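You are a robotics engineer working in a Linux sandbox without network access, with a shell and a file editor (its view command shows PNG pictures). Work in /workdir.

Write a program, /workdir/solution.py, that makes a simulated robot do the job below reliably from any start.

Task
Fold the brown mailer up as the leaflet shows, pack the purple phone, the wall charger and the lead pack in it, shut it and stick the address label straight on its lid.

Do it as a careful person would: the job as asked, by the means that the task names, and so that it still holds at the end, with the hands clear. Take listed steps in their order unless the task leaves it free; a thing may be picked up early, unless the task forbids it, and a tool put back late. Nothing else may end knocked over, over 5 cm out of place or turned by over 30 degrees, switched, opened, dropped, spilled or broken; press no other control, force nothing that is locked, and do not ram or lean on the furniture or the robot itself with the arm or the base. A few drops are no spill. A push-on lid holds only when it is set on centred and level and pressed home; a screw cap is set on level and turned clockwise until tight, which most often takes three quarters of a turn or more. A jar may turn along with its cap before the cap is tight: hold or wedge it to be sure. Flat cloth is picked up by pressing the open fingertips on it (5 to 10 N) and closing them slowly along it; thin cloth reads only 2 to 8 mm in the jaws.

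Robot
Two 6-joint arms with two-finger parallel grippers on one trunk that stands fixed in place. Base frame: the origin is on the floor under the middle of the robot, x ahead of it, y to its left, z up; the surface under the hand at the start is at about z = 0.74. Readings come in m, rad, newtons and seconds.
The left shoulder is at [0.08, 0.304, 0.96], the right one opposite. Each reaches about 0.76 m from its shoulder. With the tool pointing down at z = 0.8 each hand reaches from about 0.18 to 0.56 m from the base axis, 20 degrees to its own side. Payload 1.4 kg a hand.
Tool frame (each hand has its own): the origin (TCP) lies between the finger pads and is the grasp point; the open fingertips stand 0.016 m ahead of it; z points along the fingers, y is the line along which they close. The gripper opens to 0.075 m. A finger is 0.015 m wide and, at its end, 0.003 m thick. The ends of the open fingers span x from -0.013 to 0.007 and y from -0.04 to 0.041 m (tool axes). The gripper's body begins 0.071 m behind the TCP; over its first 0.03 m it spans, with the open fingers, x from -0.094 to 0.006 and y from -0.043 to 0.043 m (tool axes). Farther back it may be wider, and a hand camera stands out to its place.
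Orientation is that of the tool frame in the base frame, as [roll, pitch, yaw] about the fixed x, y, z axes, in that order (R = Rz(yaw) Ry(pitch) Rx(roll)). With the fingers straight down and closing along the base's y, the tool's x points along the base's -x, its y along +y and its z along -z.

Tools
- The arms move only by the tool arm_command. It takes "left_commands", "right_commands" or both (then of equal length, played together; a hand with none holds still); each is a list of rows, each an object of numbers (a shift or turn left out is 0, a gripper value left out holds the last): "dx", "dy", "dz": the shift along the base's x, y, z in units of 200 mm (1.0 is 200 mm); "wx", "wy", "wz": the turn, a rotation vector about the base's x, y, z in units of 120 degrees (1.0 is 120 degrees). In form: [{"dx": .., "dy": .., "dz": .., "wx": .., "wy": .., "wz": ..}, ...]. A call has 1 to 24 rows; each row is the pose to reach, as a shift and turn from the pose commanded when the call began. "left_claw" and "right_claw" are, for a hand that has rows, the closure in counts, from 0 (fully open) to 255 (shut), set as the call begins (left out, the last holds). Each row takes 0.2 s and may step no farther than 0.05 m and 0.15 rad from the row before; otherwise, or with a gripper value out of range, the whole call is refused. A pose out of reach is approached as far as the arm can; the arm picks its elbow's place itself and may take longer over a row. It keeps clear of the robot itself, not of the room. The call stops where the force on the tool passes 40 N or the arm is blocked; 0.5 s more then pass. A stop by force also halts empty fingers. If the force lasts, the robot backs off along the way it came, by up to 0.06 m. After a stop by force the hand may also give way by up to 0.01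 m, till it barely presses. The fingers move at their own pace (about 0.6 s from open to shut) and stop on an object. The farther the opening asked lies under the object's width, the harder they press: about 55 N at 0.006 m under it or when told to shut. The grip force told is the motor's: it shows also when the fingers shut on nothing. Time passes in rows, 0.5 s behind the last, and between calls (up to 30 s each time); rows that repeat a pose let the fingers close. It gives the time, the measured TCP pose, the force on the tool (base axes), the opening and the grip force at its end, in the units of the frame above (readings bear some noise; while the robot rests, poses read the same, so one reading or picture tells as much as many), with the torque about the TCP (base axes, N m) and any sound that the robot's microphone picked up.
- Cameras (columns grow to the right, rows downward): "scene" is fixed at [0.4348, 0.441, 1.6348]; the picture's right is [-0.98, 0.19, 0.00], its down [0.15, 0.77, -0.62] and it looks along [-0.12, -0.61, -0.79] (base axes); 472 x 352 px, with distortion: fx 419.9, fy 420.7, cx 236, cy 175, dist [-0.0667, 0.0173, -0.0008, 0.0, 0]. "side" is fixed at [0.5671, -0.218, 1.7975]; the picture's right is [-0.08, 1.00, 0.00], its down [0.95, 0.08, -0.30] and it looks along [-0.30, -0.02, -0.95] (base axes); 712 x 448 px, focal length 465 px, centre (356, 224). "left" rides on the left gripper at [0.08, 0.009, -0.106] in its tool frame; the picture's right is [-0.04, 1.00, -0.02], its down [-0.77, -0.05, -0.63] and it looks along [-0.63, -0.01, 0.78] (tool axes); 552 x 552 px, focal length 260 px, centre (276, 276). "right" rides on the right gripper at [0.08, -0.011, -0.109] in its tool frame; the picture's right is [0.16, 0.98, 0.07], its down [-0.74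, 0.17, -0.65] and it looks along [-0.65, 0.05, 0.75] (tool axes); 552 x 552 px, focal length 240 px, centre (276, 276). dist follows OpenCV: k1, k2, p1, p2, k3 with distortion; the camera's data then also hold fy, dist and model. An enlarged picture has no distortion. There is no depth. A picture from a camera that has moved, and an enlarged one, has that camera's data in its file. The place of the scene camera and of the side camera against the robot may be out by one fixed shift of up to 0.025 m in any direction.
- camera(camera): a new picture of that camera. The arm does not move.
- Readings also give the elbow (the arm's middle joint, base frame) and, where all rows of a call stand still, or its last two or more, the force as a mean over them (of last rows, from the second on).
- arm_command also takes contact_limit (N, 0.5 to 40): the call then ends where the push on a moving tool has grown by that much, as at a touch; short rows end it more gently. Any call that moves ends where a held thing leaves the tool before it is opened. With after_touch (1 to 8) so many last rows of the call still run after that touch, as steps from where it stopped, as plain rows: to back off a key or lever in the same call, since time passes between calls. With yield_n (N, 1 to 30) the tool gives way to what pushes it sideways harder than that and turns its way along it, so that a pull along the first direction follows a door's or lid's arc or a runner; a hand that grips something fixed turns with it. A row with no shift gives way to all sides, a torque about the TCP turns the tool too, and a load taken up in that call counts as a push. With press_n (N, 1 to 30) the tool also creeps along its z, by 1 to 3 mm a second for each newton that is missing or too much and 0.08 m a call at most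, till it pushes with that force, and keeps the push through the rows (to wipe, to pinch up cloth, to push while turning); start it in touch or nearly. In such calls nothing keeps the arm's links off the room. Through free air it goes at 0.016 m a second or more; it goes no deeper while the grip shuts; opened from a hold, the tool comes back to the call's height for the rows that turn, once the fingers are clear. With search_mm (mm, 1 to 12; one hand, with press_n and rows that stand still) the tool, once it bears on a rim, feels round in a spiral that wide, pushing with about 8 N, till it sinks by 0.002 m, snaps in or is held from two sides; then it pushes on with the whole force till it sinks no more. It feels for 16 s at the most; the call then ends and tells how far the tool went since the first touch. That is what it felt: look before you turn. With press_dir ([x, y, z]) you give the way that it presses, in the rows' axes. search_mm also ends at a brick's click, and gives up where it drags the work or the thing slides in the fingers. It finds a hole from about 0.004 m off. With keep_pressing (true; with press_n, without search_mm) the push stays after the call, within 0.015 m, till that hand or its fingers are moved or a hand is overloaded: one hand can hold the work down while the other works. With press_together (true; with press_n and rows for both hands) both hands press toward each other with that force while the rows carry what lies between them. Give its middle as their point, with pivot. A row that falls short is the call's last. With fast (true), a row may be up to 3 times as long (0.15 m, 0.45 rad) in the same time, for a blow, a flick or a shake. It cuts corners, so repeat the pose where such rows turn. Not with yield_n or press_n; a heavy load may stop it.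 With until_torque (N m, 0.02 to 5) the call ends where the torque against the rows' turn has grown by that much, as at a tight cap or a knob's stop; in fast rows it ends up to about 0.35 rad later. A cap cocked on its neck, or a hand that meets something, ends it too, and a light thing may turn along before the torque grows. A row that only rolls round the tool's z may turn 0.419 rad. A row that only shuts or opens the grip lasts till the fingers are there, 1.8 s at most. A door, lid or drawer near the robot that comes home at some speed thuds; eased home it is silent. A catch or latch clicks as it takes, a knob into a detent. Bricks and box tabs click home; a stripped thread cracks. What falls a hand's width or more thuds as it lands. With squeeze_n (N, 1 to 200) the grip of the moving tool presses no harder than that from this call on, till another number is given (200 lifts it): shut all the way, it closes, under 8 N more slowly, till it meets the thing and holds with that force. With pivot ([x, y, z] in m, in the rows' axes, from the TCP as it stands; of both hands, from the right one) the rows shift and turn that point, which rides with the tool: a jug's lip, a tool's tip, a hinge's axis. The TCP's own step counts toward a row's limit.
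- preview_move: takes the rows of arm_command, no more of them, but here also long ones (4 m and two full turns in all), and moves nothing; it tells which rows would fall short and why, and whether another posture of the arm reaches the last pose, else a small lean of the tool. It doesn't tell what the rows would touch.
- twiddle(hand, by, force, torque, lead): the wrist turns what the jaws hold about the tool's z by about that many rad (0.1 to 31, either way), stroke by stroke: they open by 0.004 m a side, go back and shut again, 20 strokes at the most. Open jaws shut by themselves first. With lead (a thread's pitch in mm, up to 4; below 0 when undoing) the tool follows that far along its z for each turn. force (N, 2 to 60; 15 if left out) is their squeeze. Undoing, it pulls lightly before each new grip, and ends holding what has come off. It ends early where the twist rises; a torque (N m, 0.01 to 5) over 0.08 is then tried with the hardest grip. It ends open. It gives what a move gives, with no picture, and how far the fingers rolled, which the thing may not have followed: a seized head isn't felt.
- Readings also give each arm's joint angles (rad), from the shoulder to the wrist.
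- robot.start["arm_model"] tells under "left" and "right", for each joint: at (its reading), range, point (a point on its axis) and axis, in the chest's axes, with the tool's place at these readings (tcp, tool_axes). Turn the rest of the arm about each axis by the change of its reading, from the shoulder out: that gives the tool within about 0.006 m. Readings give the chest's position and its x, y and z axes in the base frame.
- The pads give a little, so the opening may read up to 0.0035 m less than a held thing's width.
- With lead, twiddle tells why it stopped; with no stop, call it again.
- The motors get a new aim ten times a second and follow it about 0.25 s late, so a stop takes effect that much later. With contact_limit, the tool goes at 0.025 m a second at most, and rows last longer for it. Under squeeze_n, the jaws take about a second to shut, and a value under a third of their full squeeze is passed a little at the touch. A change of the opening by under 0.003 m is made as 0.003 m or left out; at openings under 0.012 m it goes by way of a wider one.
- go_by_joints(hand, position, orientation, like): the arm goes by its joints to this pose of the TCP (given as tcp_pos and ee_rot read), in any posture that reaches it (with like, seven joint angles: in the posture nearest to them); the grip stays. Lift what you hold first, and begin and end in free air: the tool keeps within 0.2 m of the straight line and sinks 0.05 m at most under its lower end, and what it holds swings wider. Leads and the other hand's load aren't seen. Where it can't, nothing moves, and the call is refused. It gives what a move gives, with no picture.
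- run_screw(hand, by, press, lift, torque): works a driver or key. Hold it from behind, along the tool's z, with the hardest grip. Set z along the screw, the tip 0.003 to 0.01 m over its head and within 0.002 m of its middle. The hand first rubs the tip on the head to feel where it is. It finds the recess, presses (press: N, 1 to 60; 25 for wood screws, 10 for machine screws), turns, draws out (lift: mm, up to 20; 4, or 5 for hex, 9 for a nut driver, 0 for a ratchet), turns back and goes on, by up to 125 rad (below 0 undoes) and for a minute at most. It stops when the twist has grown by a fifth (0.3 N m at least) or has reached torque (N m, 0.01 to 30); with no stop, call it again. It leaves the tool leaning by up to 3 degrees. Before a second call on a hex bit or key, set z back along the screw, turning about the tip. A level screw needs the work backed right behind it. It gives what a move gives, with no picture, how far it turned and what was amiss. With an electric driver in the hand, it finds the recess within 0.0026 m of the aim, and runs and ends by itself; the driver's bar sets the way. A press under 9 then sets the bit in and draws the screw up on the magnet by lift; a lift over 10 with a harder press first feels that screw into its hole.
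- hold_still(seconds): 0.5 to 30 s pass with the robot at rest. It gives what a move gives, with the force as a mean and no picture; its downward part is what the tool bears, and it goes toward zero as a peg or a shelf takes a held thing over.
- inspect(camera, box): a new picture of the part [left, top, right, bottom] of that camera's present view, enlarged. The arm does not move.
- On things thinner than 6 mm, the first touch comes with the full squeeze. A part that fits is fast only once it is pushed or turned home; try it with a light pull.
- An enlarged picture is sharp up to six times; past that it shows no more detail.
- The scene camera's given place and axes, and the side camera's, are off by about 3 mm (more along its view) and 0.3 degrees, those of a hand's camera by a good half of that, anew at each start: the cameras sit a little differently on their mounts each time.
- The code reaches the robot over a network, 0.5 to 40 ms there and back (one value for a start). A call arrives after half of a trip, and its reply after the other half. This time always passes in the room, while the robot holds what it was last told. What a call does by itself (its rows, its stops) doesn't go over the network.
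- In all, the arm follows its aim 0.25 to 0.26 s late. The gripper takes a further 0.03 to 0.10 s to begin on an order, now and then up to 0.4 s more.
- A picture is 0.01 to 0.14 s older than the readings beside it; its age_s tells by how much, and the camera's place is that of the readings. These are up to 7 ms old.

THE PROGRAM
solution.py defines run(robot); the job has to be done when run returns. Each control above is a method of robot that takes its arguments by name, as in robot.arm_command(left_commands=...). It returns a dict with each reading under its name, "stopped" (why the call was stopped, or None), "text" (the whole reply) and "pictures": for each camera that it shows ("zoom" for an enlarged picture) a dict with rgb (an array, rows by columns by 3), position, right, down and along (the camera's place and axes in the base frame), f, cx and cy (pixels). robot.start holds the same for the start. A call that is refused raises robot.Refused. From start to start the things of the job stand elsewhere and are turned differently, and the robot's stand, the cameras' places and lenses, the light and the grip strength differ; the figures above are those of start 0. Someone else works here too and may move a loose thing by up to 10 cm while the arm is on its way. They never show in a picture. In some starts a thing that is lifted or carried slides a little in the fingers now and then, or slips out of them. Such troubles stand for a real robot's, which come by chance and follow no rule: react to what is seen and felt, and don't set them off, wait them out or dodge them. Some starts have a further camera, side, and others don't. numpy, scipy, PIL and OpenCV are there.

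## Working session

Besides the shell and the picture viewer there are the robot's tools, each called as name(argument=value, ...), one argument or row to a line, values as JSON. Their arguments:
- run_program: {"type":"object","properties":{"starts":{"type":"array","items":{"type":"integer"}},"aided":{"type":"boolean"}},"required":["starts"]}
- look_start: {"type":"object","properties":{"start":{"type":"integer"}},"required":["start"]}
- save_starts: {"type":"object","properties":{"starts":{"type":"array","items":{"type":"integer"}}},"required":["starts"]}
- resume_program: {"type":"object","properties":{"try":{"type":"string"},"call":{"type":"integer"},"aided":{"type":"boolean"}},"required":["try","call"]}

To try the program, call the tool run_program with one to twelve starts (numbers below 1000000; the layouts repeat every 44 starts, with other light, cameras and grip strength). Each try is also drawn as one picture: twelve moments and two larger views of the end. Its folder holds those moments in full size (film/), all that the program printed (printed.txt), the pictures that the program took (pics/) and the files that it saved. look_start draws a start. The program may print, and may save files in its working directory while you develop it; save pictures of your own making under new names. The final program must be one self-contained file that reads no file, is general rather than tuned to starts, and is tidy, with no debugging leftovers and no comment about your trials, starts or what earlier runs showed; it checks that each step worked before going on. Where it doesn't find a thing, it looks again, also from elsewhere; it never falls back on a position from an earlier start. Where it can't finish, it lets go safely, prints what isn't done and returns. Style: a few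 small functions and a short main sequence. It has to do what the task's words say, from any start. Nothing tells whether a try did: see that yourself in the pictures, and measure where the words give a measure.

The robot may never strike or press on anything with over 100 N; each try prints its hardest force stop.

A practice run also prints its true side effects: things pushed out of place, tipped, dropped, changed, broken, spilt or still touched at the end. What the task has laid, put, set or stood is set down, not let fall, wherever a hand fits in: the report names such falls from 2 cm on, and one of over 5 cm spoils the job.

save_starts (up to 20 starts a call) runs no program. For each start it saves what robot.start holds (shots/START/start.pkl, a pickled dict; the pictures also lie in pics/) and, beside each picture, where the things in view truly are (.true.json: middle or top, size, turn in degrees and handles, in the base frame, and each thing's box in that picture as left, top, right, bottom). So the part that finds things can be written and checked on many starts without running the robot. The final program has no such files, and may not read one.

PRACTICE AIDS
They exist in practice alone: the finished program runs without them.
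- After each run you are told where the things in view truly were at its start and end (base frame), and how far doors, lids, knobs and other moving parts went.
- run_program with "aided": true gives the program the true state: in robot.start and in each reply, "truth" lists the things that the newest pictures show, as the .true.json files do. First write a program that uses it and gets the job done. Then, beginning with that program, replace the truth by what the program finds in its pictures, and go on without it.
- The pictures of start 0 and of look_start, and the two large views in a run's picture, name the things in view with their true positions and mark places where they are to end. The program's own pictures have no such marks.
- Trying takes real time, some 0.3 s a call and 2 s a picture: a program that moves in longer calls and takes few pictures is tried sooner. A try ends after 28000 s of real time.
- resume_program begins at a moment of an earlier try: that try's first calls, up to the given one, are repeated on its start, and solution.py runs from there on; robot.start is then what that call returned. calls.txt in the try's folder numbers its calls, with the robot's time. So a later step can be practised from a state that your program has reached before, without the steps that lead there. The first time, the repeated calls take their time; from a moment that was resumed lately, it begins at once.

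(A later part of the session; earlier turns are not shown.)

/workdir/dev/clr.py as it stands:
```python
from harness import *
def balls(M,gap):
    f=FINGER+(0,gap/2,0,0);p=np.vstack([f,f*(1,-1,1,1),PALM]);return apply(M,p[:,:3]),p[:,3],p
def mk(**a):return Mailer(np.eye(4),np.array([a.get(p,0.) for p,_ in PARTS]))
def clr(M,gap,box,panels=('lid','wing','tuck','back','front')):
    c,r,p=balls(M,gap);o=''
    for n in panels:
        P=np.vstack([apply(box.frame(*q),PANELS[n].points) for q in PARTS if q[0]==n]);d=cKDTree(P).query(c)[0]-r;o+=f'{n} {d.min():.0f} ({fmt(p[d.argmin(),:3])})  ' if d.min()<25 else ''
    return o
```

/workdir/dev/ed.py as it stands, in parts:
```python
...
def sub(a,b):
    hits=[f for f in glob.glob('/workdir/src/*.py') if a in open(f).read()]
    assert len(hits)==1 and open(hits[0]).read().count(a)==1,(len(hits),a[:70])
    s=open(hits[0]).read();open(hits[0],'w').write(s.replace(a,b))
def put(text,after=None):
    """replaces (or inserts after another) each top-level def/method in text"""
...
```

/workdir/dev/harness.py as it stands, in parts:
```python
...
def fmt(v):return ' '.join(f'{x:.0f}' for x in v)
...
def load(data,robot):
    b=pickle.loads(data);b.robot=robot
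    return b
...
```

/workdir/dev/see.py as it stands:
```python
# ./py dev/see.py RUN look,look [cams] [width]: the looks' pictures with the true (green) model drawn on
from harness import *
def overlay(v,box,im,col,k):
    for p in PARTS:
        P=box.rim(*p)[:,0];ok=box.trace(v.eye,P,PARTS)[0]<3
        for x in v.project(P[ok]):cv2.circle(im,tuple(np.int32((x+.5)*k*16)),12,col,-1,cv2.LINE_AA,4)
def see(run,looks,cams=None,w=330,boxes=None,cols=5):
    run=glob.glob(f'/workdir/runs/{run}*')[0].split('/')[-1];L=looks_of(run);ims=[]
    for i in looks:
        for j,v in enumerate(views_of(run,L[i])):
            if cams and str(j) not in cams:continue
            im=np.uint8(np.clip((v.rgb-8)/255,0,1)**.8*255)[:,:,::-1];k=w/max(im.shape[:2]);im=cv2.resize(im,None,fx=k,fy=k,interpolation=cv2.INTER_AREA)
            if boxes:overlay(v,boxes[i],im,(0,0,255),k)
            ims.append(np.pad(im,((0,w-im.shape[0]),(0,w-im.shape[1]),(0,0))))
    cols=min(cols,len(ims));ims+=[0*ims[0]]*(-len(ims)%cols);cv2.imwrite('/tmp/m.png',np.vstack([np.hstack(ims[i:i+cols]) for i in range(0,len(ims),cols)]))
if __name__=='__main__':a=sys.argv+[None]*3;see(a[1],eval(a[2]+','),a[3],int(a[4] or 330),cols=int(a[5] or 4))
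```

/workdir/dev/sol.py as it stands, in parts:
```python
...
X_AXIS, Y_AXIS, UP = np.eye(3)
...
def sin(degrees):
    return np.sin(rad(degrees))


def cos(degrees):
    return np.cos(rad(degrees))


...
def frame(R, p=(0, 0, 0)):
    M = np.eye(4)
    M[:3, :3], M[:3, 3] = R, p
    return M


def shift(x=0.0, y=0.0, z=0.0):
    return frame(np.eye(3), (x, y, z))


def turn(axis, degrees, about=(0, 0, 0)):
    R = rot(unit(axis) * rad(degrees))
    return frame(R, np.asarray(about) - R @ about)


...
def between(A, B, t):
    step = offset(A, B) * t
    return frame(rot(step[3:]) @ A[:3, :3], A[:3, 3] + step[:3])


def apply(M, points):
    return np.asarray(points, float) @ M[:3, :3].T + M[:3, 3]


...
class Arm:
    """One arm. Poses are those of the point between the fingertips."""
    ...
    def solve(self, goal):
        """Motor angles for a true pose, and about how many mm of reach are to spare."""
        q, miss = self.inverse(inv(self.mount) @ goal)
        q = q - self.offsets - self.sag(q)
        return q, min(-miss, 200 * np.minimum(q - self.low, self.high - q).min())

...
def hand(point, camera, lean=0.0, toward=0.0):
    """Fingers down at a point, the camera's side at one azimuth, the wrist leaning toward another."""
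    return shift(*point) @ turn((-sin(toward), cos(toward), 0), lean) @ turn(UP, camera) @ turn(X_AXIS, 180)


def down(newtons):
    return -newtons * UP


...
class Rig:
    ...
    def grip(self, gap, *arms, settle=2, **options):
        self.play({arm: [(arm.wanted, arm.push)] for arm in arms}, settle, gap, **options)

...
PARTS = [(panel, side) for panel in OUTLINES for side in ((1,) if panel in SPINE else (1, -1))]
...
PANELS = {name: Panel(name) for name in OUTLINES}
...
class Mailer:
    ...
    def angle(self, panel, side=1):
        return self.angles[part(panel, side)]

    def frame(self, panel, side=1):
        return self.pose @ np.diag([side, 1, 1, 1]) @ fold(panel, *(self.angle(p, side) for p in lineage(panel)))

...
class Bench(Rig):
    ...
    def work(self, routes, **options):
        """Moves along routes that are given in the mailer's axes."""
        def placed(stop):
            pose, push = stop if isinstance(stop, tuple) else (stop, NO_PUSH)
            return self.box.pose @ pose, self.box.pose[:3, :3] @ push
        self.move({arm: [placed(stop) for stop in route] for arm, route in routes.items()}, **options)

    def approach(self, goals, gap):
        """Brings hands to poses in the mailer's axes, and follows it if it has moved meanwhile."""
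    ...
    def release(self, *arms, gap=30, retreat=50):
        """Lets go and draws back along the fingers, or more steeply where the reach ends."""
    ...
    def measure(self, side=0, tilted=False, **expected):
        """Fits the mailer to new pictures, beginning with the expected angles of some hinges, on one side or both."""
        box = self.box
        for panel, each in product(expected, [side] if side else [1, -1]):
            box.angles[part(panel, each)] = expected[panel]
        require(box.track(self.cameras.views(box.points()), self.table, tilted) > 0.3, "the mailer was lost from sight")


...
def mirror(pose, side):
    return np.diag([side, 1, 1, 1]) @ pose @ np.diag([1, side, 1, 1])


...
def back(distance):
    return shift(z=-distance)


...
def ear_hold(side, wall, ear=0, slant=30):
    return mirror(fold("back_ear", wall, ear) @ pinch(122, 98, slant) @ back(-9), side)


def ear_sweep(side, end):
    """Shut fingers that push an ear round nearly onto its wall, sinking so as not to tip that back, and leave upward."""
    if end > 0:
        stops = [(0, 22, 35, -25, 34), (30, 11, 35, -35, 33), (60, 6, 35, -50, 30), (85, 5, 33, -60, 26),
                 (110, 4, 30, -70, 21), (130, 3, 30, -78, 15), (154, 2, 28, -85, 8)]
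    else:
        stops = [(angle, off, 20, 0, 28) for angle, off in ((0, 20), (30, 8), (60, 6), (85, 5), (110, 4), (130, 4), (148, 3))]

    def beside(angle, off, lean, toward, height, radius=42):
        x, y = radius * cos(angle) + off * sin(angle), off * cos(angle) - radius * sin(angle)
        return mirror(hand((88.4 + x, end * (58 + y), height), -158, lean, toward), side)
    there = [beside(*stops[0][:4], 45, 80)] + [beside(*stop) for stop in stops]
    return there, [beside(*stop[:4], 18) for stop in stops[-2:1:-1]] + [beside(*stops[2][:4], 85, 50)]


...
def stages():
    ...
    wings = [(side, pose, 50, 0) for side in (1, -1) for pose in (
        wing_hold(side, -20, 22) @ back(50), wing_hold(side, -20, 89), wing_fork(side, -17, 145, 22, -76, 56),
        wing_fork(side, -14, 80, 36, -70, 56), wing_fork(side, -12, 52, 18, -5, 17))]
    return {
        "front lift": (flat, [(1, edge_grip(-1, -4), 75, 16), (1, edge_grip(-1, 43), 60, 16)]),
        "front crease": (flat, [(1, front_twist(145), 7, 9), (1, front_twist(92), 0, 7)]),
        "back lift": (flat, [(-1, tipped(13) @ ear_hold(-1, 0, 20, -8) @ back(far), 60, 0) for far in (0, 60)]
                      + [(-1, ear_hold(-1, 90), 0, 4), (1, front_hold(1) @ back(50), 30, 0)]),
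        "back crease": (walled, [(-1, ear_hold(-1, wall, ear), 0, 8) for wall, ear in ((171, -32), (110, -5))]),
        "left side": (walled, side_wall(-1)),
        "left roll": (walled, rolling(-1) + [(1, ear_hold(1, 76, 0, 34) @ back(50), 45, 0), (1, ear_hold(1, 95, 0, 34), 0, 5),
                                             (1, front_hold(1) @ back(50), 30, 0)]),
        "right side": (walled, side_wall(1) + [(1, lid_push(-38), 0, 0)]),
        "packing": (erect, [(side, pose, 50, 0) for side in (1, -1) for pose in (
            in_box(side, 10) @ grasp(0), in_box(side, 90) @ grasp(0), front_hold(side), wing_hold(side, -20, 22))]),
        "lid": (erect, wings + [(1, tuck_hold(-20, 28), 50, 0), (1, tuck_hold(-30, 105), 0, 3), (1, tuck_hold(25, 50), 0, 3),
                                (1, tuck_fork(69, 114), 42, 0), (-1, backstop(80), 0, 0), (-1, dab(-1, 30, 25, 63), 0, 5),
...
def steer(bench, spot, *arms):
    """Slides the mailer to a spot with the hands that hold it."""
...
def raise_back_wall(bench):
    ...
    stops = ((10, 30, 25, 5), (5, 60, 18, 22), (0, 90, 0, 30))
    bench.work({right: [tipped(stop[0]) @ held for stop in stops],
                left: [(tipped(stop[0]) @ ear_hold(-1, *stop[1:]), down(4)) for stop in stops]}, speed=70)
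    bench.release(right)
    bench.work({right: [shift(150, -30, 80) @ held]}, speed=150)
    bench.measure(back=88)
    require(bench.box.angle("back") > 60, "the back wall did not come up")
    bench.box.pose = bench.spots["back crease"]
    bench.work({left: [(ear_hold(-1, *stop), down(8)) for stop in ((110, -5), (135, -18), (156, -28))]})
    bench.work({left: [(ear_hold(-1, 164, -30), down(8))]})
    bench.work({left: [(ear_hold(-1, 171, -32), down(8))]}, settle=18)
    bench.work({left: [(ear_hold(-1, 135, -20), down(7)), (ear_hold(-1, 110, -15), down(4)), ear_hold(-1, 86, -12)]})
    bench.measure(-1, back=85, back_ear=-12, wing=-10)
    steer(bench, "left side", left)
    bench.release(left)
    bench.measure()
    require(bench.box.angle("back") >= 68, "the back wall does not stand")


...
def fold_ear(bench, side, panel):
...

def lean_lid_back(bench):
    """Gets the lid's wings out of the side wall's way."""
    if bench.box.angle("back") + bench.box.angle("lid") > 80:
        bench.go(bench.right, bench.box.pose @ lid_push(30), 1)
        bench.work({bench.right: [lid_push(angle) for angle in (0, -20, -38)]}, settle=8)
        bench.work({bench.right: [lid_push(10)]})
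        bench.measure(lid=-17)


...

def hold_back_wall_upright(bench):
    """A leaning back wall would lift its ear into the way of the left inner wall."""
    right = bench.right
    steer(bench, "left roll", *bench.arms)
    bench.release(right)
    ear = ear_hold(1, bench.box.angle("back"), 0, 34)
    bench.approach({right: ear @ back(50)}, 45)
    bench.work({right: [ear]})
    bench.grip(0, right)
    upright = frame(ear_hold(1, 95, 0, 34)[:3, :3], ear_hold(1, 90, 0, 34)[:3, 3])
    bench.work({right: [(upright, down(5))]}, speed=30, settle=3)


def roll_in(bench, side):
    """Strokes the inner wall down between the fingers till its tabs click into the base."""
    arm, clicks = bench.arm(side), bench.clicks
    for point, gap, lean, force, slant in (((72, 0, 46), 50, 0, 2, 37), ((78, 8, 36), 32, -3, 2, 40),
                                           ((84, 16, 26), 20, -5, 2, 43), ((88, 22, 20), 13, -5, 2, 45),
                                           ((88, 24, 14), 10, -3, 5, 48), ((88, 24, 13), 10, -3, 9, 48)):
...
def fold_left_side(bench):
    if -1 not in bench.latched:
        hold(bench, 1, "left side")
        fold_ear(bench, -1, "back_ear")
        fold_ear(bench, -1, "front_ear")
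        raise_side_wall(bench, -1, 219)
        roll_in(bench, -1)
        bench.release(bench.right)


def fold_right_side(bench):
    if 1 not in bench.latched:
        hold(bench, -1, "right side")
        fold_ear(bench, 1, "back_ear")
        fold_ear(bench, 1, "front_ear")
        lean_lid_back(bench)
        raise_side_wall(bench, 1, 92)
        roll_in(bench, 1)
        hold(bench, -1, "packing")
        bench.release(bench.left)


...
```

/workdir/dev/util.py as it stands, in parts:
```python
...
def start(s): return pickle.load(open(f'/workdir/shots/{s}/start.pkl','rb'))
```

```bash
cd /workdir && cat dev/spots.py | head -12; cat > dev/optsweep.py <<'E'
from clr import *
st=pickle.load(open('/workdir/shots/1/start.pkl','rb'));A={s:Arm(st,n) for s,n in((-1,'left'),(1,'right'))}
print(A[1].low,A[1].high)
S={-1:[(390,0,-85),(400,0,-90)],1:[(390,0,-90),(370,80,-90)]}
def pts(b,ns):return cKDTree(np.vstack([apply(b.frame(*q),PANELS[q[0]].points) for q in PARTS if q[0] in ns]))
for a,off,h in((60,6,30),(85,5,26),(110,4,21),(130,3,15),(154,2,8)):
    b=mk(front=87,back=89,front_ear=-5,back_ear=a,wing=3);T=pts(b,('lid','wing','tuck','front','front_ear'));E=pts(b,('back_ear','back'));R=[]
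    for c,l,t in product(range(-200,-140,6),range(15,48,4),range(-100,-10,8)):
        M=hand((88.4+42*cos(a)+off*sin(a),58+off*cos(a)-42*sin(a),h),c,l,t);C,r,p=balls(M,0);d=(T.query(C)[0]-r).min();e=(E.query(C)[0]-r)[p[:,2]<-10].min()
        if d<12:continue
        sp=min(A[s].solve(shift(x,y,745)@turn(UP,w)@mirror(M,s))[1] for s in S for x,y,w in S[s]);R.append((min(d,sp+5,e*4+12),c,l,t,d,e,sp))
    for r in sorted(R)[::-1][:3]:print(a,fmt(r))
E
./py dev/optsweep.py
```

```text
from lay2 import *
import sol,time
def bench_of(st):
    class Rb:start=util.start(st)
    b=Bench(Rb());l=layout(st);b.box=Mailer(l['box']);b.table=l['box'][2,3];b.overview=lambda **k:[]
    for a in b.arms:a.mount=shift(*a.points[0])@nudge(np.r_[0,0,0,0,-.012,0])@shift(*-a.points[0])
    sol.find_mat=lambda *a:(1,l['mat']);sol.find_label=lambda *a:(2,l['label']);map_room(b);b.items=l['items'];return b
if __name__=='__main__':
  S=stages()
  for st in map(int,sys.argv[1:]):
    b=bench_of(st);t=time.time();plan_spots(b);o=''
    for n,B in b.spots.items():
[-2.6 -1.5  0.  -1.5  0.  -2.1] [3.  2.1 3.1 1.5 3.1 2.1]
60 37 -146 47 -36 37 7 104
60 36 -152 47 -36 36 7 83
60 35 -158 47 -36 35 7 61
85 27 -146 47 -28 27 11 96
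85 26 -152 47 -28 26 11 75
85 25 -158 43 -28 25 10 56
110 18 -146 47 -28 18 11 87
110 17 -158 47 -20 17 11 47
110 17 -158 43 -28 17 10 48
130 13 -158 47 -28 13 8 40
130 13 -164 47 -28 13 8 18
130 12 -152 43 -36 12 7 63
154 13 -164 47 -44 13 5 18
154 -20 -176 43 -44 12 4 -25
154 -22 -176 47 -36 13 5 -27
```

```bash
cd /workdir && sed -i 's/((60,6,30),(85,5,26),(110,4,21),(130,3,15),(154,2,8))/((85,5,33),(110,4,29),(130,3,24),(154,2,18))/; s/range(-200,-140,6),range(15,48,4),range(-100,-10,8)/range(-170,-150,6),range(11,52,4),range(-100,-10,8)/; s/for r in sorted(R)\[::-1\]\[:3\]:print(a,fmt(r))/for r in sorted(R)[::-1][:4]:print(a,fmt(r),clr(hand((88.4+42*cos(a)+off*sin(a),58+off*cos(a)-42*sin(a),h),*r[1:4]),0,b,("lid","wing","front","front_ear")))/' dev/optsweep.py; ./py dev/optsweep.py
```

```text
[-2.6 -1.5  0.  -1.5  0.  -2.1] [3.  2.1 3.1 1.5 3.1 2.1]
85 29 -158 47 -28 29 11 53 
85 28 -152 47 -28 28 11 75 
85 28 -164 47 -28 28 11 32 
85 28 -164 39 -36 28 8 34 
110 19 -158 51 -20 19 12 42 wing 19 (-2 35 -89)  front_ear 23 (-2 -35 -89)  
110 19 -164 43 -28 19 10 26 wing 19 (-28 35 -89)  front_ear 20 (-2 -35 -89)  
110 19 -164 51 -20 19 12 21 wing 19 (-2 35 -89)  front_ear 22 (-2 -35 -89)  
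110 19 -152 51 -20 19 12 64 wing 19 (-28 35 -89)  front_ear 24 (-2 -35 -89)  
130 15 -158 51 -28 15 9 36 wing 15 (-28 35 -89)  front_ear 15 (-2 -35 -89)  
130 13 -164 47 -28 13 8 18 wing 13 (-28 35 -89)  front_ear 15 (-2 -35 -89)  
130 13 -164 51 -28 13 9 14 wing 18 (-28 35 -89)  front_ear 13 (-2 -35 -89)  
130 12 -158 43 -36 12 7 42 wing 13 (-28 35 -89)  front_ear 12 (-2 -35 -89)  
154 13 -158 51 -44 13 6 38 wing 13 (-56 35 -89)  front 19 (-2 -35 -89)  front_ear 14 (-2 -35 -89)  
154 12 -164 47 -44 12 6 18 wing 12 (-28 35 -89)  front 16 (-2 -35 -89)  front_ear 14 (-2 -35 -89)  
```

```bash
cd /workdir && sed -i 's/front_ear=-5/front_ear=90/; s/d=(T.query(C)\[0\]-r).min();/d=(np.minimum(T.query(C)[0],C[:,2])-r+8*(p[:,2]>-50)).min();/; s/((85,5,33),(110,4,29),(130,3,24),(154,2,18))/((30,11,36),(60,6,34),(85,5,30),(110,4,25),(130,3,19),(154,2,12))/; s/\[:4\]/[:3]/' dev/optsweep.py; ./py dev/optsweep.py; ./py - <<'E'
import sys;sys.path.insert(0,'dev')
from clr import *
b=mk(front=87,back=89,wing=3,back_ear=-10)
for M in sum(ear_sweep(1,-1),[]):print(fmt(M[:3,3]),clr(M,0,b,('lid','wing','back_ear')))
E
```

```text
[-2.6 -1.5  0.  -1.5  0.  -2.1] [3.  2.1 3.1 1.5 3.1 2.1]
30 32 -152 47 -36 32 5 94 
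30 31 -170 39 -28 31 5 40 
30 31 -164 39 -20 31 7 66 
60 36 -152 47 -44 38 6 82 
60 33 -152 43 -44 36 5 84 
60 33 -158 47 -44 33 6 60 
85 26 -152 47 -36 26 10 73 front_ear 18 (0 -4 -20)  
85 26 -152 43 -36 26 9 75 front_ear 18 (0 -4 -20)  
85 26 -158 43 -36 26 9 54 front_ear 18 (0 -4 -20)  
110 16 -158 43 -28 16 10 48 wing 17 (-28 35 -89)  front_ear 8 (0 -4 -20)  
110 16 -152 47 -28 16 10 66 wing 19 (-28 35 -89)  front_ear 8 (0 -4 -20)  
110 16 -164 43 -28 16 10 26 wing 20 (-28 35 -89)  front_ear 8 (0 -4 -20)  
168 -78 45 
130 -78 28 
129 -44 28 
115 -25 28 
97 -17 28 wing 16 (-28 35 -89)  
78 -17 28 wing 11 (-56 35 -89)  
64 -23 28 wing 12 (-56 35 -89)  
54 -33 28 wing 18 (-84 35 -89)  
64 -23 18 wing 14 (-56 35 -89)  
78 -17 18 wing 14 (-56 35 -89)  
97 -17 18 wing 18 (-28 35 -89)  
115 -25 18 
119 -18 85 
```

```bash
cd /workdir && ./py <<'E'
from ed import *
sub('''[(0, 22, 35, -25, 34), (30, 11, 35, -35, 33), (60, 6, 35, -50, 30), (85, 5, 33, -60, 26),
                 (110, 4, 30, -70, 21), (130, 3, 30, -78, 15), (154, 2, 28, -85, 8)]''','''[(0, 22, 35, -25, 30), (30, 11, 35, -35, 33), (60, 6, 35, -50, 37), (85, 5, 33, -60, 37),
                 (110, 4, 31, -70, 33), (130, 3, 32, -78, 28), (153, 2, 34, -85, 20)]''')
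sub("beside(*stop[:4], 18) for stop","beside(*stop[:4], 28) for stop")
sub('''        fold_ear(bench, 1, "back_ear")
        fold_ear(bench, 1, "front_ear")
        lean_lid_back(bench)
''','''        lean_lid_back(bench)
        fold_ear(bench, 1, "back_ear")
        fold_ear(bench, 1, "front_ear")
''')
E
./build;./py - <<'E'
import sys;sys.path.insert(0,'dev')
from clr import *
b=mk(front=87,back=89,wing=0)
for M in sum(ear_sweep(1,1),[])[4:10]:print(fmt(M[:3,3]),clr(M,0,b))
E
```

```text
97 17 37 
78 17 33 wing 22 (-84 35 -89)  front 22 (-2 -35 -89)  
64 24 28 wing 11 (-84 35 -89)  front 12 (-2 -35 -89)  
52 37 20 lid 16 (-56 35 -89)  wing 4 (-84 35 -89)  back 15 (-20 4 -20)  front 11 (-2 -35 -89)  
64 24 28 wing 11 (-84 35 -89)  front 12 (-2 -35 -89)  
78 17 28 wing 22 (-84 35 -89)  front 18 (-2 -35 -89)  
```

resume_program(
  try="077_start1",
  call=258,
  aided=true,
)

```text
start 1: the program ran to its end; ended at 456 s after 99 calls; force stops 0; side effects: mailer front is still touched; picture: runs/081_start1/film.png
truly, at the start (base frame, m): brown mailer middle [0.315, 0.036, 0.747], turned -91.0 degrees; purple phone middle [0.376, 0.336, 0.754], turned 58.0 degrees; brown mailer inside top [0.319, 0.036, 0.748], turned -91.0 degrees; wall charger middle [0.566, 0.234, 0.754], turned -128.0 degrees; lead pack middle [0.496, 0.357, 0.754], turned 136.0 degrees; address label middle [0.469, -0.295, 0.821], turned -100.0 degrees; brown mailer right front ear middle [0.228, -0.076, 0.747], turned to -0.0 degrees (shut 90.0, open 0.0); brown mailer front wall middle [0.229, 0.037, 0.747], turned to 0.0 degrees (shut 90.0, open 0.0); brown mailer right outer wall middle [0.314, -0.086, 0.747], turned to -0.0 degrees (shut 90.0, open 0.0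); brown mailer right wall top middle [0.313, -0.12, 0.747], turned to 0.0 degrees (shut 90.0, open 0.0); brown mailer left inner wall middle [0.317, 0.224, 0.747], turned to 0.0 degrees (shut 90.0, open 0.0); brown mailer left wall top middle [0.317, 0.191, 0.747], turned to 0.0 degrees (shut 90.0, open 0.0); brown mailer right inner wall middle [0.313, -0.152, 0.747], turned to 0.0 degrees (shut 90.0, open 0.0); brown mailer left outer wall middle [0.317, 0.158, 0.747], turned to -0.0 degrees (shut 90.0, open 0.0); brown mailer right back ear middle [0.399, -0.078, 0.747], turned to 0.0 degrees (shut 90.0, open 0.0); brown mailer back wall middle [0.402, 0.035, 0.747], turned to -0.0 degrees (shut 90.0, open 0.0)
truly, at the end (base frame, m): brown mailer middle [0.385, -0.04, 0.747], turned -94.0 degrees; purple phone middle [0.376, 0.336, 0.754], turned 58.0 degrees; brown mailer inside top [0.389, -0.04, 0.748], turned -94.0 degrees; wall charger middle [0.566, 0.234, 0.754], turned -128.0 degrees; lead pack middle [0.496, 0.357, 0.754], turned 136.0 degrees; address label middle [0.469, -0.295, 0.821], turned -100.0 degrees; brown mailer right front ear middle [0.316, -0.148, 0.776], turned to -11.0 degrees (shut 90.0, open 0.0); brown mailer front wall middle [0.328, -0.036, 0.778], turned to 87.8 degrees (shut 90.0, open 0.0); brown mailer left back ear middle [0.439, 0.059, 0.782], turned to 56.3 degrees (shut 90.0, open 0.0); brown mailer left lid wing middle [0.468, 0.046, 0.865], turned to 68.4 degrees (shut 90.0, open 0.0); brown mailer right outer wall middle [0.377, -0.162, 0.747], turned to 0.7 degrees (shut 90.0, open 0.0); brown mailer left outer wall middle [0.393, 0.082, 0.747], turned to -0.0 degrees (shut 90.0, open 0.0); brown mailer left front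 ear middle [0.33, 0.077, 0.776], turned to -11.1 degrees (shut 90.0, open 0.0); brown mailer left wall top middle [0.395, 0.115, 0.747], turned to 1.0 degrees (shut 90.0, open 0.0); brown mailer left inner wall middle [0.397, 0.148, 0.748], turned to 1.0 degrees (shut 90.0, open 0.0); brown mailer right wall top middle [0.375, -0.195, 0.748], turned to 0.8 degrees (shut 90.0, open 0.0)
truly, parts that move: brown mailer right front ear turns from 90 (shut) to 0 (open) degrees: -0 at the start, -11 to -0 on the way, -11 at the end; brown mailer front wall turns from 90 (shut) to 0 (open) degrees: 0 at the start, 0 to 89.9 on the way, 87.8 at the end; brown mailer right outer wall turns from 90 (shut) to 0 (open) degrees: -0 at the start, -0.1 to 0.9 on the way, 0.7 at the end; brown mailer right wall top turns from 90 (shut) to 0 (open) degrees: 0 at the start, 0 to 1 on the way, 0.8 at the end; brown mailer left inner wall turns from 90 (shut) to 0 (open) degrees: 0 at the start, 0 to 1 on the way, 1 at the end; brown mailer left wall top turns from 90 (shut) to 0 (open) degrees: 0 at the start, 0 to 1.1 on the way, 1 at the end; brown mailer right inner wall turns from 90 (shut) to 0 (open) degrees: 0 at the start, 0 to 0.9 on the way, 0.7 at the end; brown mailer left outer wall turns from 90 (shut) to 0 (open) degrees: -0 at the start, -0 to 2 on the way, -0 at the end
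```

```bash
cd /workdir && ./last 1 288 420
```

```text
#289 raise_back16 B=87 |r g30/0 f-2 0 -1 p213 -68 122
#293 raise_back17 LOOK2 [343 -2 -98] : e1 0 2 ri-8 q0.81 ~rt6
#295 raise_back20 [325 -73 -94] B=145 lbe=-22 |l g2/52 f5 9 -12 p-120 35 26
#297 raise_back21 [322 -75 -96 t2] B=149 lw=4 |l g3/52 f3 9 -12 p-120 33 24
#299 raise_back22 [325 -89 -96 t9] lw=9 |l g4/52 f-2 6 -9 p-119 28 24
#301 raise_back23 [368 -73 -86 t3] B=83 L=4 lbe=-17 lw=6 |l g1/52 f0 -1 1 p-123 69 31
#305 raise_back24 LOOK3 [366 -72 -85 t3] : e4 1 1 q0.72 ~rbe-9
#306 steer5 [383 -25 -88] lbe=-21 |l g1/52 f0 -1 0 p-123 68 30
#310 steer7 LOOK4 [382 -25 -88] : e2 2 1 q0.77 ~rbe-9
#312 raise_back26 [382 -24 -88] |l g1/52 f1 0 -1 p-122 69 31
#314 raise_back26 [383 -25 -88] lbe=-9 lw=2 |l g30/0 f0 0 0 p-123 69 32
#316 raise_back26 L=1 |l g30/0 f0 -1 0 p-163 89 58
#320 raise_back27 LOOK5 [383 -25 -88] : e1 2 1 q0.80 ~rbe-10
== #315 raise_back_wall t395 [383 -25 -88] 
#325 hold7 LOOK6 [383 -25 -88] : e1 2 1 q0.77 ~rbe-10
#326 hold8 rbe=-10 |r g39/0 f2 0 2 p54 -55 45
#327 hold9 [384 -25 -88] |r g2/52 f1 0 1 p54 -55 44
#328 hold12 [378 -22 -91] |r g2/52 f1 0 1 p55 -55 44
#329 hold13 [379 -22 -91] |r g2/52 f0 0 -11 p57 -57 43
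#333 hold14 LOOK7 [379 -22 -91] : e1 2 1 q0.71 ~
== #329 hold 1,'left side' t407 [379 -22 -91] 
#334 fold_ear6 go [379 -23 -91] |l g0/40 f-1 -1 1 p-172 76 43
#336 fold_ear7 [384 -34 -95] B=91 lbe=125 lw=121 |l g0/39 f2 1 -2 p-79 27 18
#337 fold_ear8 [383 -34 -94] lbe=71 lw=68 |l g0/40 f0 -1 0 p-133 5 84
#341 fold_ear9 LOOK8 [383 -34 -94] : e1 2 1 li-5 q0.79 ~B84
#344 fold_ear7 [383 -33 -94] B=76 |l g0/40 f0 1 -1 p-51 35 19
#345 fold_ear8 lbe=56 |l g0/40 f2 1 -2 p-123 19 83
#349 fold_ear9 LOOK9 [383 -33 -94] : e1 2 1 li-4 q0.81 ~B71
#352 fold_ear7 B=71 lbe=66 |l g0/39 f0 0 0 p-53 35 19
#353 fold_ear8 lbe=56 |l g0/40 f1 0 -1 p-122 17 84
#357 fold_ear9 LOOK10 [383 -33 -94] : e1 2 2 q0.84 ~
TROUBLE 353 a left ear does not stay in
```

```bash
cd /workdir && cat >> dev/clr.py <<'E'
def along(Ms,gap,box,panels):
    T=cKDTree(np.vstack([apply(box.frame(*q),PANELS[q[0]].points) for q in PARTS if q[0] in panels]));o=[]
    for a,b in zip(Ms,Ms[1:]):
        d=[]
        for t in np.linspace(0,1,9):c,r,p=balls(between(a,b,t),gap);d.append(((T.query(c)[0]-r).min(),(c[:,2]-r)[p[:,2]<-10].min()))
        o.append('%.0f/%.0f'%tuple(np.min(d,0)))
    return ' '.join(o)
E
./py - <<'E'
import sys;sys.path.insert(0,'dev')
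from clr import *
def beside(angle, off, lean, toward, height, radius=42):
    x, y = radius * cos(angle) + off * sin(angle), off * cos(angle) - radius * sin(angle)
    return hand((88.4 + x, (58 + y), height), -158, lean, toward)
for stops in ([(0,22,35,-25,28),(30,11,35,-35,28),(60,6,35,-50,28),(85,5,33,-60,28),(110,4,30,-70,28),(130,3,32,-78,28),(152,2,33,-85,28)],
  [(0,22,42,-30,26),(30,11,42,-40,24),(60,6,39,-50,22),(85,5,35,-60,22),(110,4,32,-70,22),(130,3,32,-78,22),(150,2,33,-85,22)],
  [(0,22,44,-40,22),(30,11,44,-45,22),(60,6,39,-50,22),(85,5,35,-60,22),(110,4,32,-70,22),(130,3,32,-78,22),(150,2,33,-85,22)]):
  Ms=[beside(*stops[0][:4],45,80)]+[beside(*s) for s in stops]
  for B in(76,84):print(B,along(Ms,0,mk(front=87,back=B,wing=3),('wing','lid')))
  print('front',along(Ms,0,mk(front=87,front_ear=-10),('front','front_ear')))
  print('ear',along(Ms[:2],0,mk(back=78,back_ear=-12),('back_ear',)))
E
```

```text
76 21/29 20/29 31/30 49/33 40/35 36/37 30/37
84 28/29 18/29 21/30 35/33 26/35 19/37 12/37
front 102/29 68/29 36/30 20/33 17/35 12/37 12/37
ear -1/29
76 28/25 27/24 43/24 52/25 42/29 35/31 30/31
84 30/25 25/24 31/24 38/25 29/29 19/31 13/31
front 94/25 58/24 27/24 13/25 8/29 7/31 7/31
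ear -3/25
76 26/21 26/21 47/22 52/25 42/29 35/31 30/31
84 24/21 24/21 35/22 38/25 29/29 19/31 13/31
front 76/21 52/21 27/22 13/25 8/29 7/31 7/31
ear -4/21
```

```bash
cd /workdir && ls runs/081_start1/film; sed -n 334,337p runs/081_start1/calls.txt; ./py dev/see.py 081_start1 7,8 0123 400
```

```text
00_340s.png
01_360s.png
02_360s.png
03_379s.png
04_379s.png
05_400s.png
06_400s.png
07_422s.png
08_422s.png
09_445s.png
10_445s.png
11_456s.png
334 413.5 s arm_command
335 418.9 s arm_command
336 421.6 s arm_command
337 424.6 s arm_command
```

View /tmp/m.png

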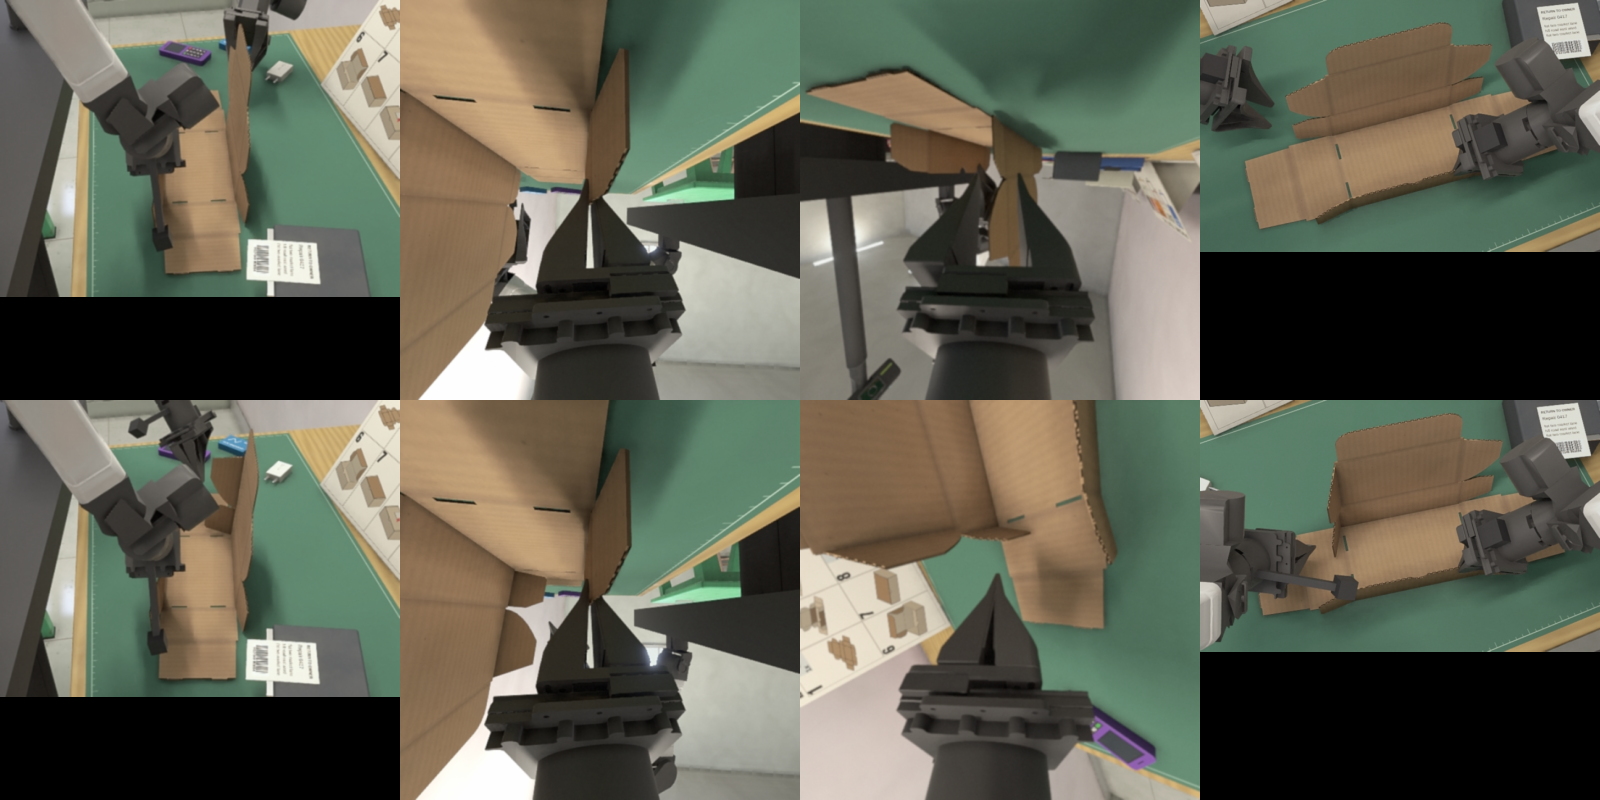

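```bash
cd /workdir
./py <<'E'
from ed import *
sub('''[(0, 22, 35, -25, 30), (30, 11, 35, -35, 33), (60, 6, 35, -50, 37), (85, 5, 33, -60, 37),
                 (110, 4, 31, -70, 33), (130, 3, 32, -78, 28), (153, 2, 34, -85, 20)]''','''[(0, 36, 43, -25, 18), (30, 11, 43, -38, 16), (60, 6, 40, -50, 16), (85, 5, 36, -60, 19),
                 (110, 4, 32, -70, 22), (130, 3, 32, -78, 22), (152, 2, 33, -85, 21)]''')
sub("sinking so as not to tip that back, and leave","passing under the lid's wing, and leave")
sub('''((110, -5), (135, -18), (156, -28))]})
    bench.work({left: [(ear_hold(-1, 164, -30), down(8))]})
    bench.work({left: [(ear_hold(-1, 171, -32), down(8))]}, settle=18)
''','''((110, -5), (135, -18), (153, -30))]}, settle=18)
''')
sub("((171, -32), (110, -5))","((153, -30), (110, -5))")
sub('''        roll_in(bench, -1)''','''        hold_back_wall_upright(bench)
        roll_in(bench, -1)''')
put('''def hold_back_wall_upright(bench):
    """A leaning back wall would lift its ear into the way of the left inner wall."""
    right = bench.right
    steer(bench, "left roll", *bench.arms)
    bench.release(right)
    ear = ear_hold(1, bench.box.angle("back"), bench.box.angle("back_ear"), 34)
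    bench.approach({right: ear @ back(50)}, 50)
    bench.work({right: [ear]})
    bench.grip(0, right)
    twist = 92
    for _ in range(3):
        upright = frame(ear_hold(1, twist, 0, 34)[:3, :3], ear_hold(1, 90, 0, 34)[:3, 3])
        bench.work({right: [(upright, down(5))]}, speed=30, settle=3)
        bench.measure(back=89)
        if 86 < bench.box.angle("back") < 92:
            break
        twist += np.clip(89 - bench.box.angle("back"), -6, 6)
''')
E
./do "hold 1,'left side';fold_ear -1,'back_ear';fold_ear -1,'front_ear';raise_side_wall -1,219;hold_back_wall_upright;roll_in -1" cheat "roll_in hold_back"
```

```text
(no output)
```

resume_program(
  try="079_start1",
  call=299,
  aided=true,
)

```text
start 1: the program ran to its end; ended at 492 s after 102 calls; force stops 0; side effects: mailer right back ear is still touched; mailer right dust is still touched; picture: runs/082_start1/film.png
truly, at the start (base frame, m): brown mailer middle [0.315, 0.036, 0.747], turned -91.0 degrees; purple phone middle [0.376, 0.336, 0.754], turned 58.0 degrees; brown mailer inside top [0.319, 0.036, 0.748], turned -91.0 degrees; wall charger middle [0.566, 0.234, 0.754], turned -128.0 degrees; lead pack middle [0.496, 0.357, 0.754], turned 136.0 degrees; address label middle [0.469, -0.295, 0.821], turned -100.0 degrees; brown mailer right front ear middle [0.228, -0.076, 0.747], turned to -0.0 degrees (shut 90.0, open 0.0); brown mailer front wall middle [0.229, 0.037, 0.747], turned to 0.0 degrees (shut 90.0, open 0.0); brown mailer right outer wall middle [0.314, -0.086, 0.747], turned to -0.0 degrees (shut 90.0, open 0.0); brown mailer right wall top middle [0.313, -0.12, 0.747], turned to 0.0 degrees (shut 90.0, open 0.0); brown mailer left inner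 wall middle [0.317, 0.224, 0.747], turned to 0.0 degrees (shut 90.0, open 0.0); brown mailer left wall top middle [0.317, 0.191, 0.747], turned to 0.0 degrees (shut 90.0, open 0.0); brown mailer right inner wall middle [0.313, -0.152, 0.747], turned to 0.0 degrees (shut 90.0, open 0.0); brown mailer left outer wall middle [0.317, 0.158, 0.747], turned to -0.0 degrees (shut 90.0, open 0.0); brown mailer right back ear middle [0.399, -0.078, 0.747], turned to 0.0 degrees (shut 90.0, open 0.0); brown mailer back wall middle [0.402, 0.035, 0.747], turned to -0.0 degrees (shut 90.0, open 0.0)
truly, at the end (base frame, m): brown mailer middle [0.395, 0.013, 0.747], turned -110.0 degrees; purple phone middle [0.376, 0.336, 0.754], turned 58.0 degrees; brown mailer inside top [0.399, 0.012, 0.748], turned -110.0 degrees; wall charger middle [0.566, 0.234, 0.754], turned -128.0 degrees; lead pack middle [0.496, 0.357, 0.754], turned 136.0 degrees; address label middle [0.469, -0.295, 0.821], turned -100.0 degrees; brown mailer right back ear middle [0.411, -0.113, 0.777], turned to -3.9 degrees (shut 90.0, open 0.0); brown mailer left wall top middle [0.425, 0.097, 0.809], turned to 88.3 degrees (shut 90.0, open 0.0); brown mailer left lid wing middle [0.481, 0.094, 0.865], turned to 1.4 degrees (shut 90.0, open 0.0); brown mailer left inner wall middle [0.424, 0.094, 0.779], turned to 91.1 degrees (shut 90.0, open 0.0); brown mailer left outer wall middle [0.425, 0.099, 0.778], turned to 89.6 degrees (shut 90.0, open 0.0); brown mailer right lid wing middle [0.411, -0.105, 0.865], turned to -0.9 degrees (shut 90.0, open 0.0); brown mailer right outer wall middle [0.354, -0.102, 0.747], turned to 0.7 degrees (shut 90.0, open 0.0); brown mailer left front ear middle [0.394,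 0.107, 0.778], turned to 89.5 degrees (shut 90.0, open 0.0); brown mailer right wall top middle [0.343, -0.133, 0.748], turned to 1.1 degrees (shut 90.0, open 0.0); brown mailer left back ear middle [0.453, 0.086, 0.776], turned to 89.5 degrees (shut 90.0, open 0.0)
truly, parts that move: brown mailer right front ear turns from 90 (shut) to 0 (open) degrees: -0 at the start, -11 to -0 on the way, -11 at the end; brown mailer front wall turns from 90 (shut) to 0 (open) degrees: 0 at the start, 0 to 91.9 on the way, 88.5 at the end; brown mailer right outer wall turns from 90 (shut) to 0 (open) degrees: -0 at the start, -0 to 3.1 on the way, 0.7 at the end; brown mailer right wall top turns from 90 (shut) to 0 (open) degrees: 0 at the start, 0 to 1.2 on the way, 1.1 at the end; brown mailer left inner wall turns from 90 (shut) to 0 (open) degrees: 0 at the start, 0 to 101.6 on the way, 91.1 at the end; brown mailer left wall top turns from 90 (shut) to 0 (open) degrees: 0 at the start, 0 to 103.8 on the way, 88.3 at the end; brown mailer right inner wall turns from 90 (shut) to 0 (open) degrees: 0 at the start, 0 to 1 on the way, 1 at the end; brown mailer left outer wall turns from 90 (shut) to 0 (open) degrees: -0 at the start, -0 to 90.4 on the way, 89.6 at the end
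```

```bash
cd /workdir && ./last 1 313 420
```

```text
#316 fold_ear7 B=70 lbe=146 |l g0/40 f0 1 -1 p-54 34 20
#317 fold_ear8 lbe=84 |l g0/40 f1 0 -1 p-122 18 84
#321 fold_ear9 LOOK2 [380 -1 -91] : e1 2 1 li-5 q0.77 ~
== #317 fold_ear -1,'back_ear' t413 [380 -1 -91] 
#324 fold_ear7 lfe=154 |l g0/39 f-1 0 2 p-55 -33 25
#325 fold_ear8 lfe=88 |l g0/39 f0 0 0 p-121 -19 83
#329 fold_ear9 LOOK3 [380 -1 -91] : e1 2 1 li-6 q0.75 ~ri-4
== #325 fold_ear -1,'front_ear' t428 [380 -1 -91] 
#330 raise_side4 go [381 -1 -91] |l g0/40 f0 0 0 p-253 -8 59
#331 raise_side5 [381 -6 -92 t7] F=83 ro=3 |r g2/52 f1 -1 2 p61 -56 44
#332 raise_side6 lo=3 |l g0/40 f-2 -1 2 p-200 -12 -2
#333 raise_side7 [373 -6 -92] lo=10 lt=8 li=7 |r g2/52 f-5 3 -19 p58 -58 44
#334 raise_side8 [374 -5 -92] lo=49 |l g0/40 f-3 -3 2 p-159 -1 86
#335 raise_side9 lbe=89 lo=90 |l g66/0 f-1 -1 2 p-119 -4 92
#336 raise_side10 F=92 lbe=97 lt=52 li=24 |r g2/52 f-3 1 -16 p58 -53 44|l g66/0 f0 0 -2 p-87 -3 71
#340 raise_side13 LOOK4 [374 -5 -92] : e-0 2 1 lt-14 li+14 q0.75 ~
== #336 raise_side_wall -1,219 t443 [374 -5 -92] 
#342 steer5 [384 22 -105] li=31 |l g66/0 f0 -1 0 p-86 -4 69|r g2/52 f1 0 -1 p57 -54 45
#346 steer7 LOOK5 [384 22 -105] : e-0 2 2 lt+5 li-5 q0.79 ~
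#348 hold_back_4 |r g2/52 f0 0 1 p57 -54 46
#350 hold_back_4 ro=0 |r g30/0 f0 0 -1 p58 -54 45
#352 hold_back_4 |r g30/0 f2 -1 2 p93 -50 78
#355 hold_back_6 go [384 21 -105] |r g50/0 f0 0 1 p150 84 60
#359 hold_back_6 LOOK6 [384 21 -105] : e-0 2 2 q0.80 ~
NEAR 360 /hold_back_7 7
#361 hold_back_7 |r g50/0 f0 1 1 p110 72 36
#363 hold_back_8 [383 21 -105] rbe=-2 |r g1/51 f0 0 0 p110 73 35
#365 hold_back_12 [381 22 -108] lbe=90 li=29 |r g1/52 f-2 2 -8 p112 60 37
#369 hold_back_13 LOOK7 [381 22 -108] : e0 2 1 lbe+7 q0.81 ~B89
== #364 hold_back_wall_upright t467 [381 22 -108] 
#371 roll_in6 [380 23 -108] F=89 lt=91 |l g50/0 f-1 0 -2 p-70 -6 42
#373 roll_in6 [384 23 -110] rbe=-5 lt=104 li=39 |l g32/0 f0 2 -4 p-78 -4 33
#375 roll_in6 [386 24 -111] li=58 |l g20/4 f0 5 -7 p-84 0 27
 ! stopped in row 4 (left hand): the held thing left the tool
#378 roll_in6 [394 20 -110] lfe=92 lt=74 li=102 |l g12/6 f0 2 -4 p-90 5 25
 ! stopped in row 3 (left hand): the held thing left the tool
#381 roll_in6 lt=83 li=97 |l g10/2 f0 0 -3 p-91 1 11
#383 roll_in6 |l g10/1 f0 0 -7 p-89 0 9
#385 roll_in7 |l g10/0 f0 -1 2 p-92 1 11
#387 roll_in7 |l g30/0 f0 -1 1 p-88 3 9
#389 roll_in7 |l g30/0 f0 -1 1 p-88 2 9
#391 roll_in8 |l g30/0 f0 0 1 p-88 -18 88
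#395 roll_in9 LOOK8 [394 20 -110] : e0 2 1 lbe+5 li-6 q0.81 ~B91
#397 roll_in12 |l g0/38 f0 0 1 p-90 -2 71
 ! heard: click, click
#399 roll_in13 lt=88 li=91 |l g0/37 f0 1 -9 p-89 -5 63
#401 roll_in14 [393 20 -110] |l g0/38 f0 1 -1 p-89 -3 88
== #400 roll_in -1 t492 [393 20 -110] 
```

```bash
cd /workdir && ./do "Bench.release b.right;fold_right_side;pack;fold_wings;fold_tuck;shut_lid;stick_label" cheat "roll_in"
```

```text
(no output)
```

resume_program(
  try="082_start1",
  call=400,
  aided=true,
)

```text
start 1: the program ran to its end; ended at 580 s after 60 calls; force stops 1, the hardest at 40 N; side effects: mailer front is still touched; mailer right side is still touched; mailer right inner is still touched; picture: runs/083_start1/film.png
truly, at the start (base frame, m): brown mailer middle [0.315, 0.036, 0.747], turned -91.0 degrees; purple phone middle [0.376, 0.336, 0.754], turned 58.0 degrees; brown mailer inside top [0.319, 0.036, 0.748], turned -91.0 degrees; wall charger middle [0.566, 0.234, 0.754], turned -128.0 degrees; lead pack middle [0.496, 0.357, 0.754], turned 136.0 degrees; address label middle [0.469, -0.295, 0.821], turned -100.0 degrees; brown mailer right front ear middle [0.228, -0.076, 0.747], turned to -0.0 degrees (shut 90.0, open 0.0); brown mailer front wall middle [0.229, 0.037, 0.747], turned to 0.0 degrees (shut 90.0, open 0.0); brown mailer right outer wall middle [0.314, -0.086, 0.747], turned to -0.0 degrees (shut 90.0, open 0.0); brown mailer right wall top middle [0.313, -0.12, 0.747], turned to 0.0 degrees (shut 90.0, open 0.0); brown mailer left inner wall middle [0.317, 0.224, 0.747], turned to 0.0 degrees (shut 90.0, open 0.0); brown mailer left wall top middle [0.317, 0.191, 0.747], turned to 0.0 degrees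 (shut 90.0, open 0.0); brown mailer right inner wall middle [0.313, -0.152, 0.747], turned to 0.0 degrees (shut 90.0, open 0.0); brown mailer left outer wall middle [0.317, 0.158, 0.747], turned to -0.0 degrees (shut 90.0, open 0.0); brown mailer right back ear middle [0.399, -0.078, 0.747], turned to 0.0 degrees (shut 90.0, open 0.0); brown mailer back wall middle [0.402, 0.035, 0.747], turned to -0.0 degrees (shut 90.0, open 0.0)
truly, at the end (base frame, m): brown mailer middle [0.39, 0.099, 0.747], turned -89.0 degrees; purple phone middle [0.376, 0.336, 0.754], turned 58.0 degrees; brown mailer inside top [0.394, 0.099, 0.748], turned -89.0 degrees; wall charger middle [0.566, 0.234, 0.754], turned -128.0 degrees; lead pack middle [0.496, 0.357, 0.754], turned 136.0 degrees; address label middle [0.469, -0.295, 0.821], turned -100.0 degrees; brown mailer right wall top middle [0.391, 0.011, 0.809], turned to 85.5 degrees (shut 90.0, open 0.0); brown mailer right inner wall middle [0.391, 0.019, 0.779], turned to 82.5 degrees (shut 90.0, open 0.0); brown mailer right outer wall middle [0.391, 0.008, 0.778], turned to 90.5 degrees (shut 90.0, open 0.0); brown mailer right front ear middle [0.36, 0.011, 0.776], turned to 93.5 degrees (shut 90.0, open 0.0); brown mailer left front ear middle [0.358, 0.187, 0.776], turned to 89.5 degrees (shut 90.0, open 0.0); brown mailer right back ear middle [0.424, 0.011, 0.778], turned to 92.2 degrees (shut 90.0, open 0.0); brown mailer left wall top middle [0.39, 0.187, 0.809], turned to 88.3 degrees (shut 90.0, open 0.0); brown mailer left inner wall middle [0.39, 0.184, 0.779], turned to 91.0 degrees (shut 90.0, open 0.0); brown mailer left outer wall middle [0.39, 0.19, 0.778], turned to 89.6 degrees (shut 90.0, open 0.0);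 brown mailer front wall middle [0.335, 0.098, 0.778], turned to 90.3 degrees (shut 90.0, open 0.0)
truly, parts that move: brown mailer right front ear turns from 90 (shut) to 0 (open) degrees: -0 at the start, -11 to 153.7 on the way, 93.5 at the end; brown mailer front wall turns from 90 (shut) to 0 (open) degrees: 0 at the start, 0 to 91.9 on the way, 90.3 at the end; brown mailer right outer wall turns from 90 (shut) to 0 (open) degrees: -0 at the start, -0 to 90.5 on the way, 90.5 at the end; brown mailer right wall top turns from 90 (shut) to 0 (open) degrees: 0 at the start, 0 to 103.8 on the way, 85.5 at the end; brown mailer left inner wall turns from 90 (shut) to 0 (open) degrees: 0 at the start, 0 to 101.6 on the way, 91 at the end; brown mailer left wall top turns from 90 (shut) to 0 (open) degrees: 0 at the start, 0 to 103.8 on the way, 88.3 at the end; brown mailer right inner wall turns from 90 (shut) to 0 (open) degrees: 0 at the start, 0 to 82.5 on the way, 82.5 at the end; brown mailer left outer wall turns from 90 (shut) to 0 (open) degrees: -0 at the start, -0 to 90.4 on the way, 89.6 at the end
```

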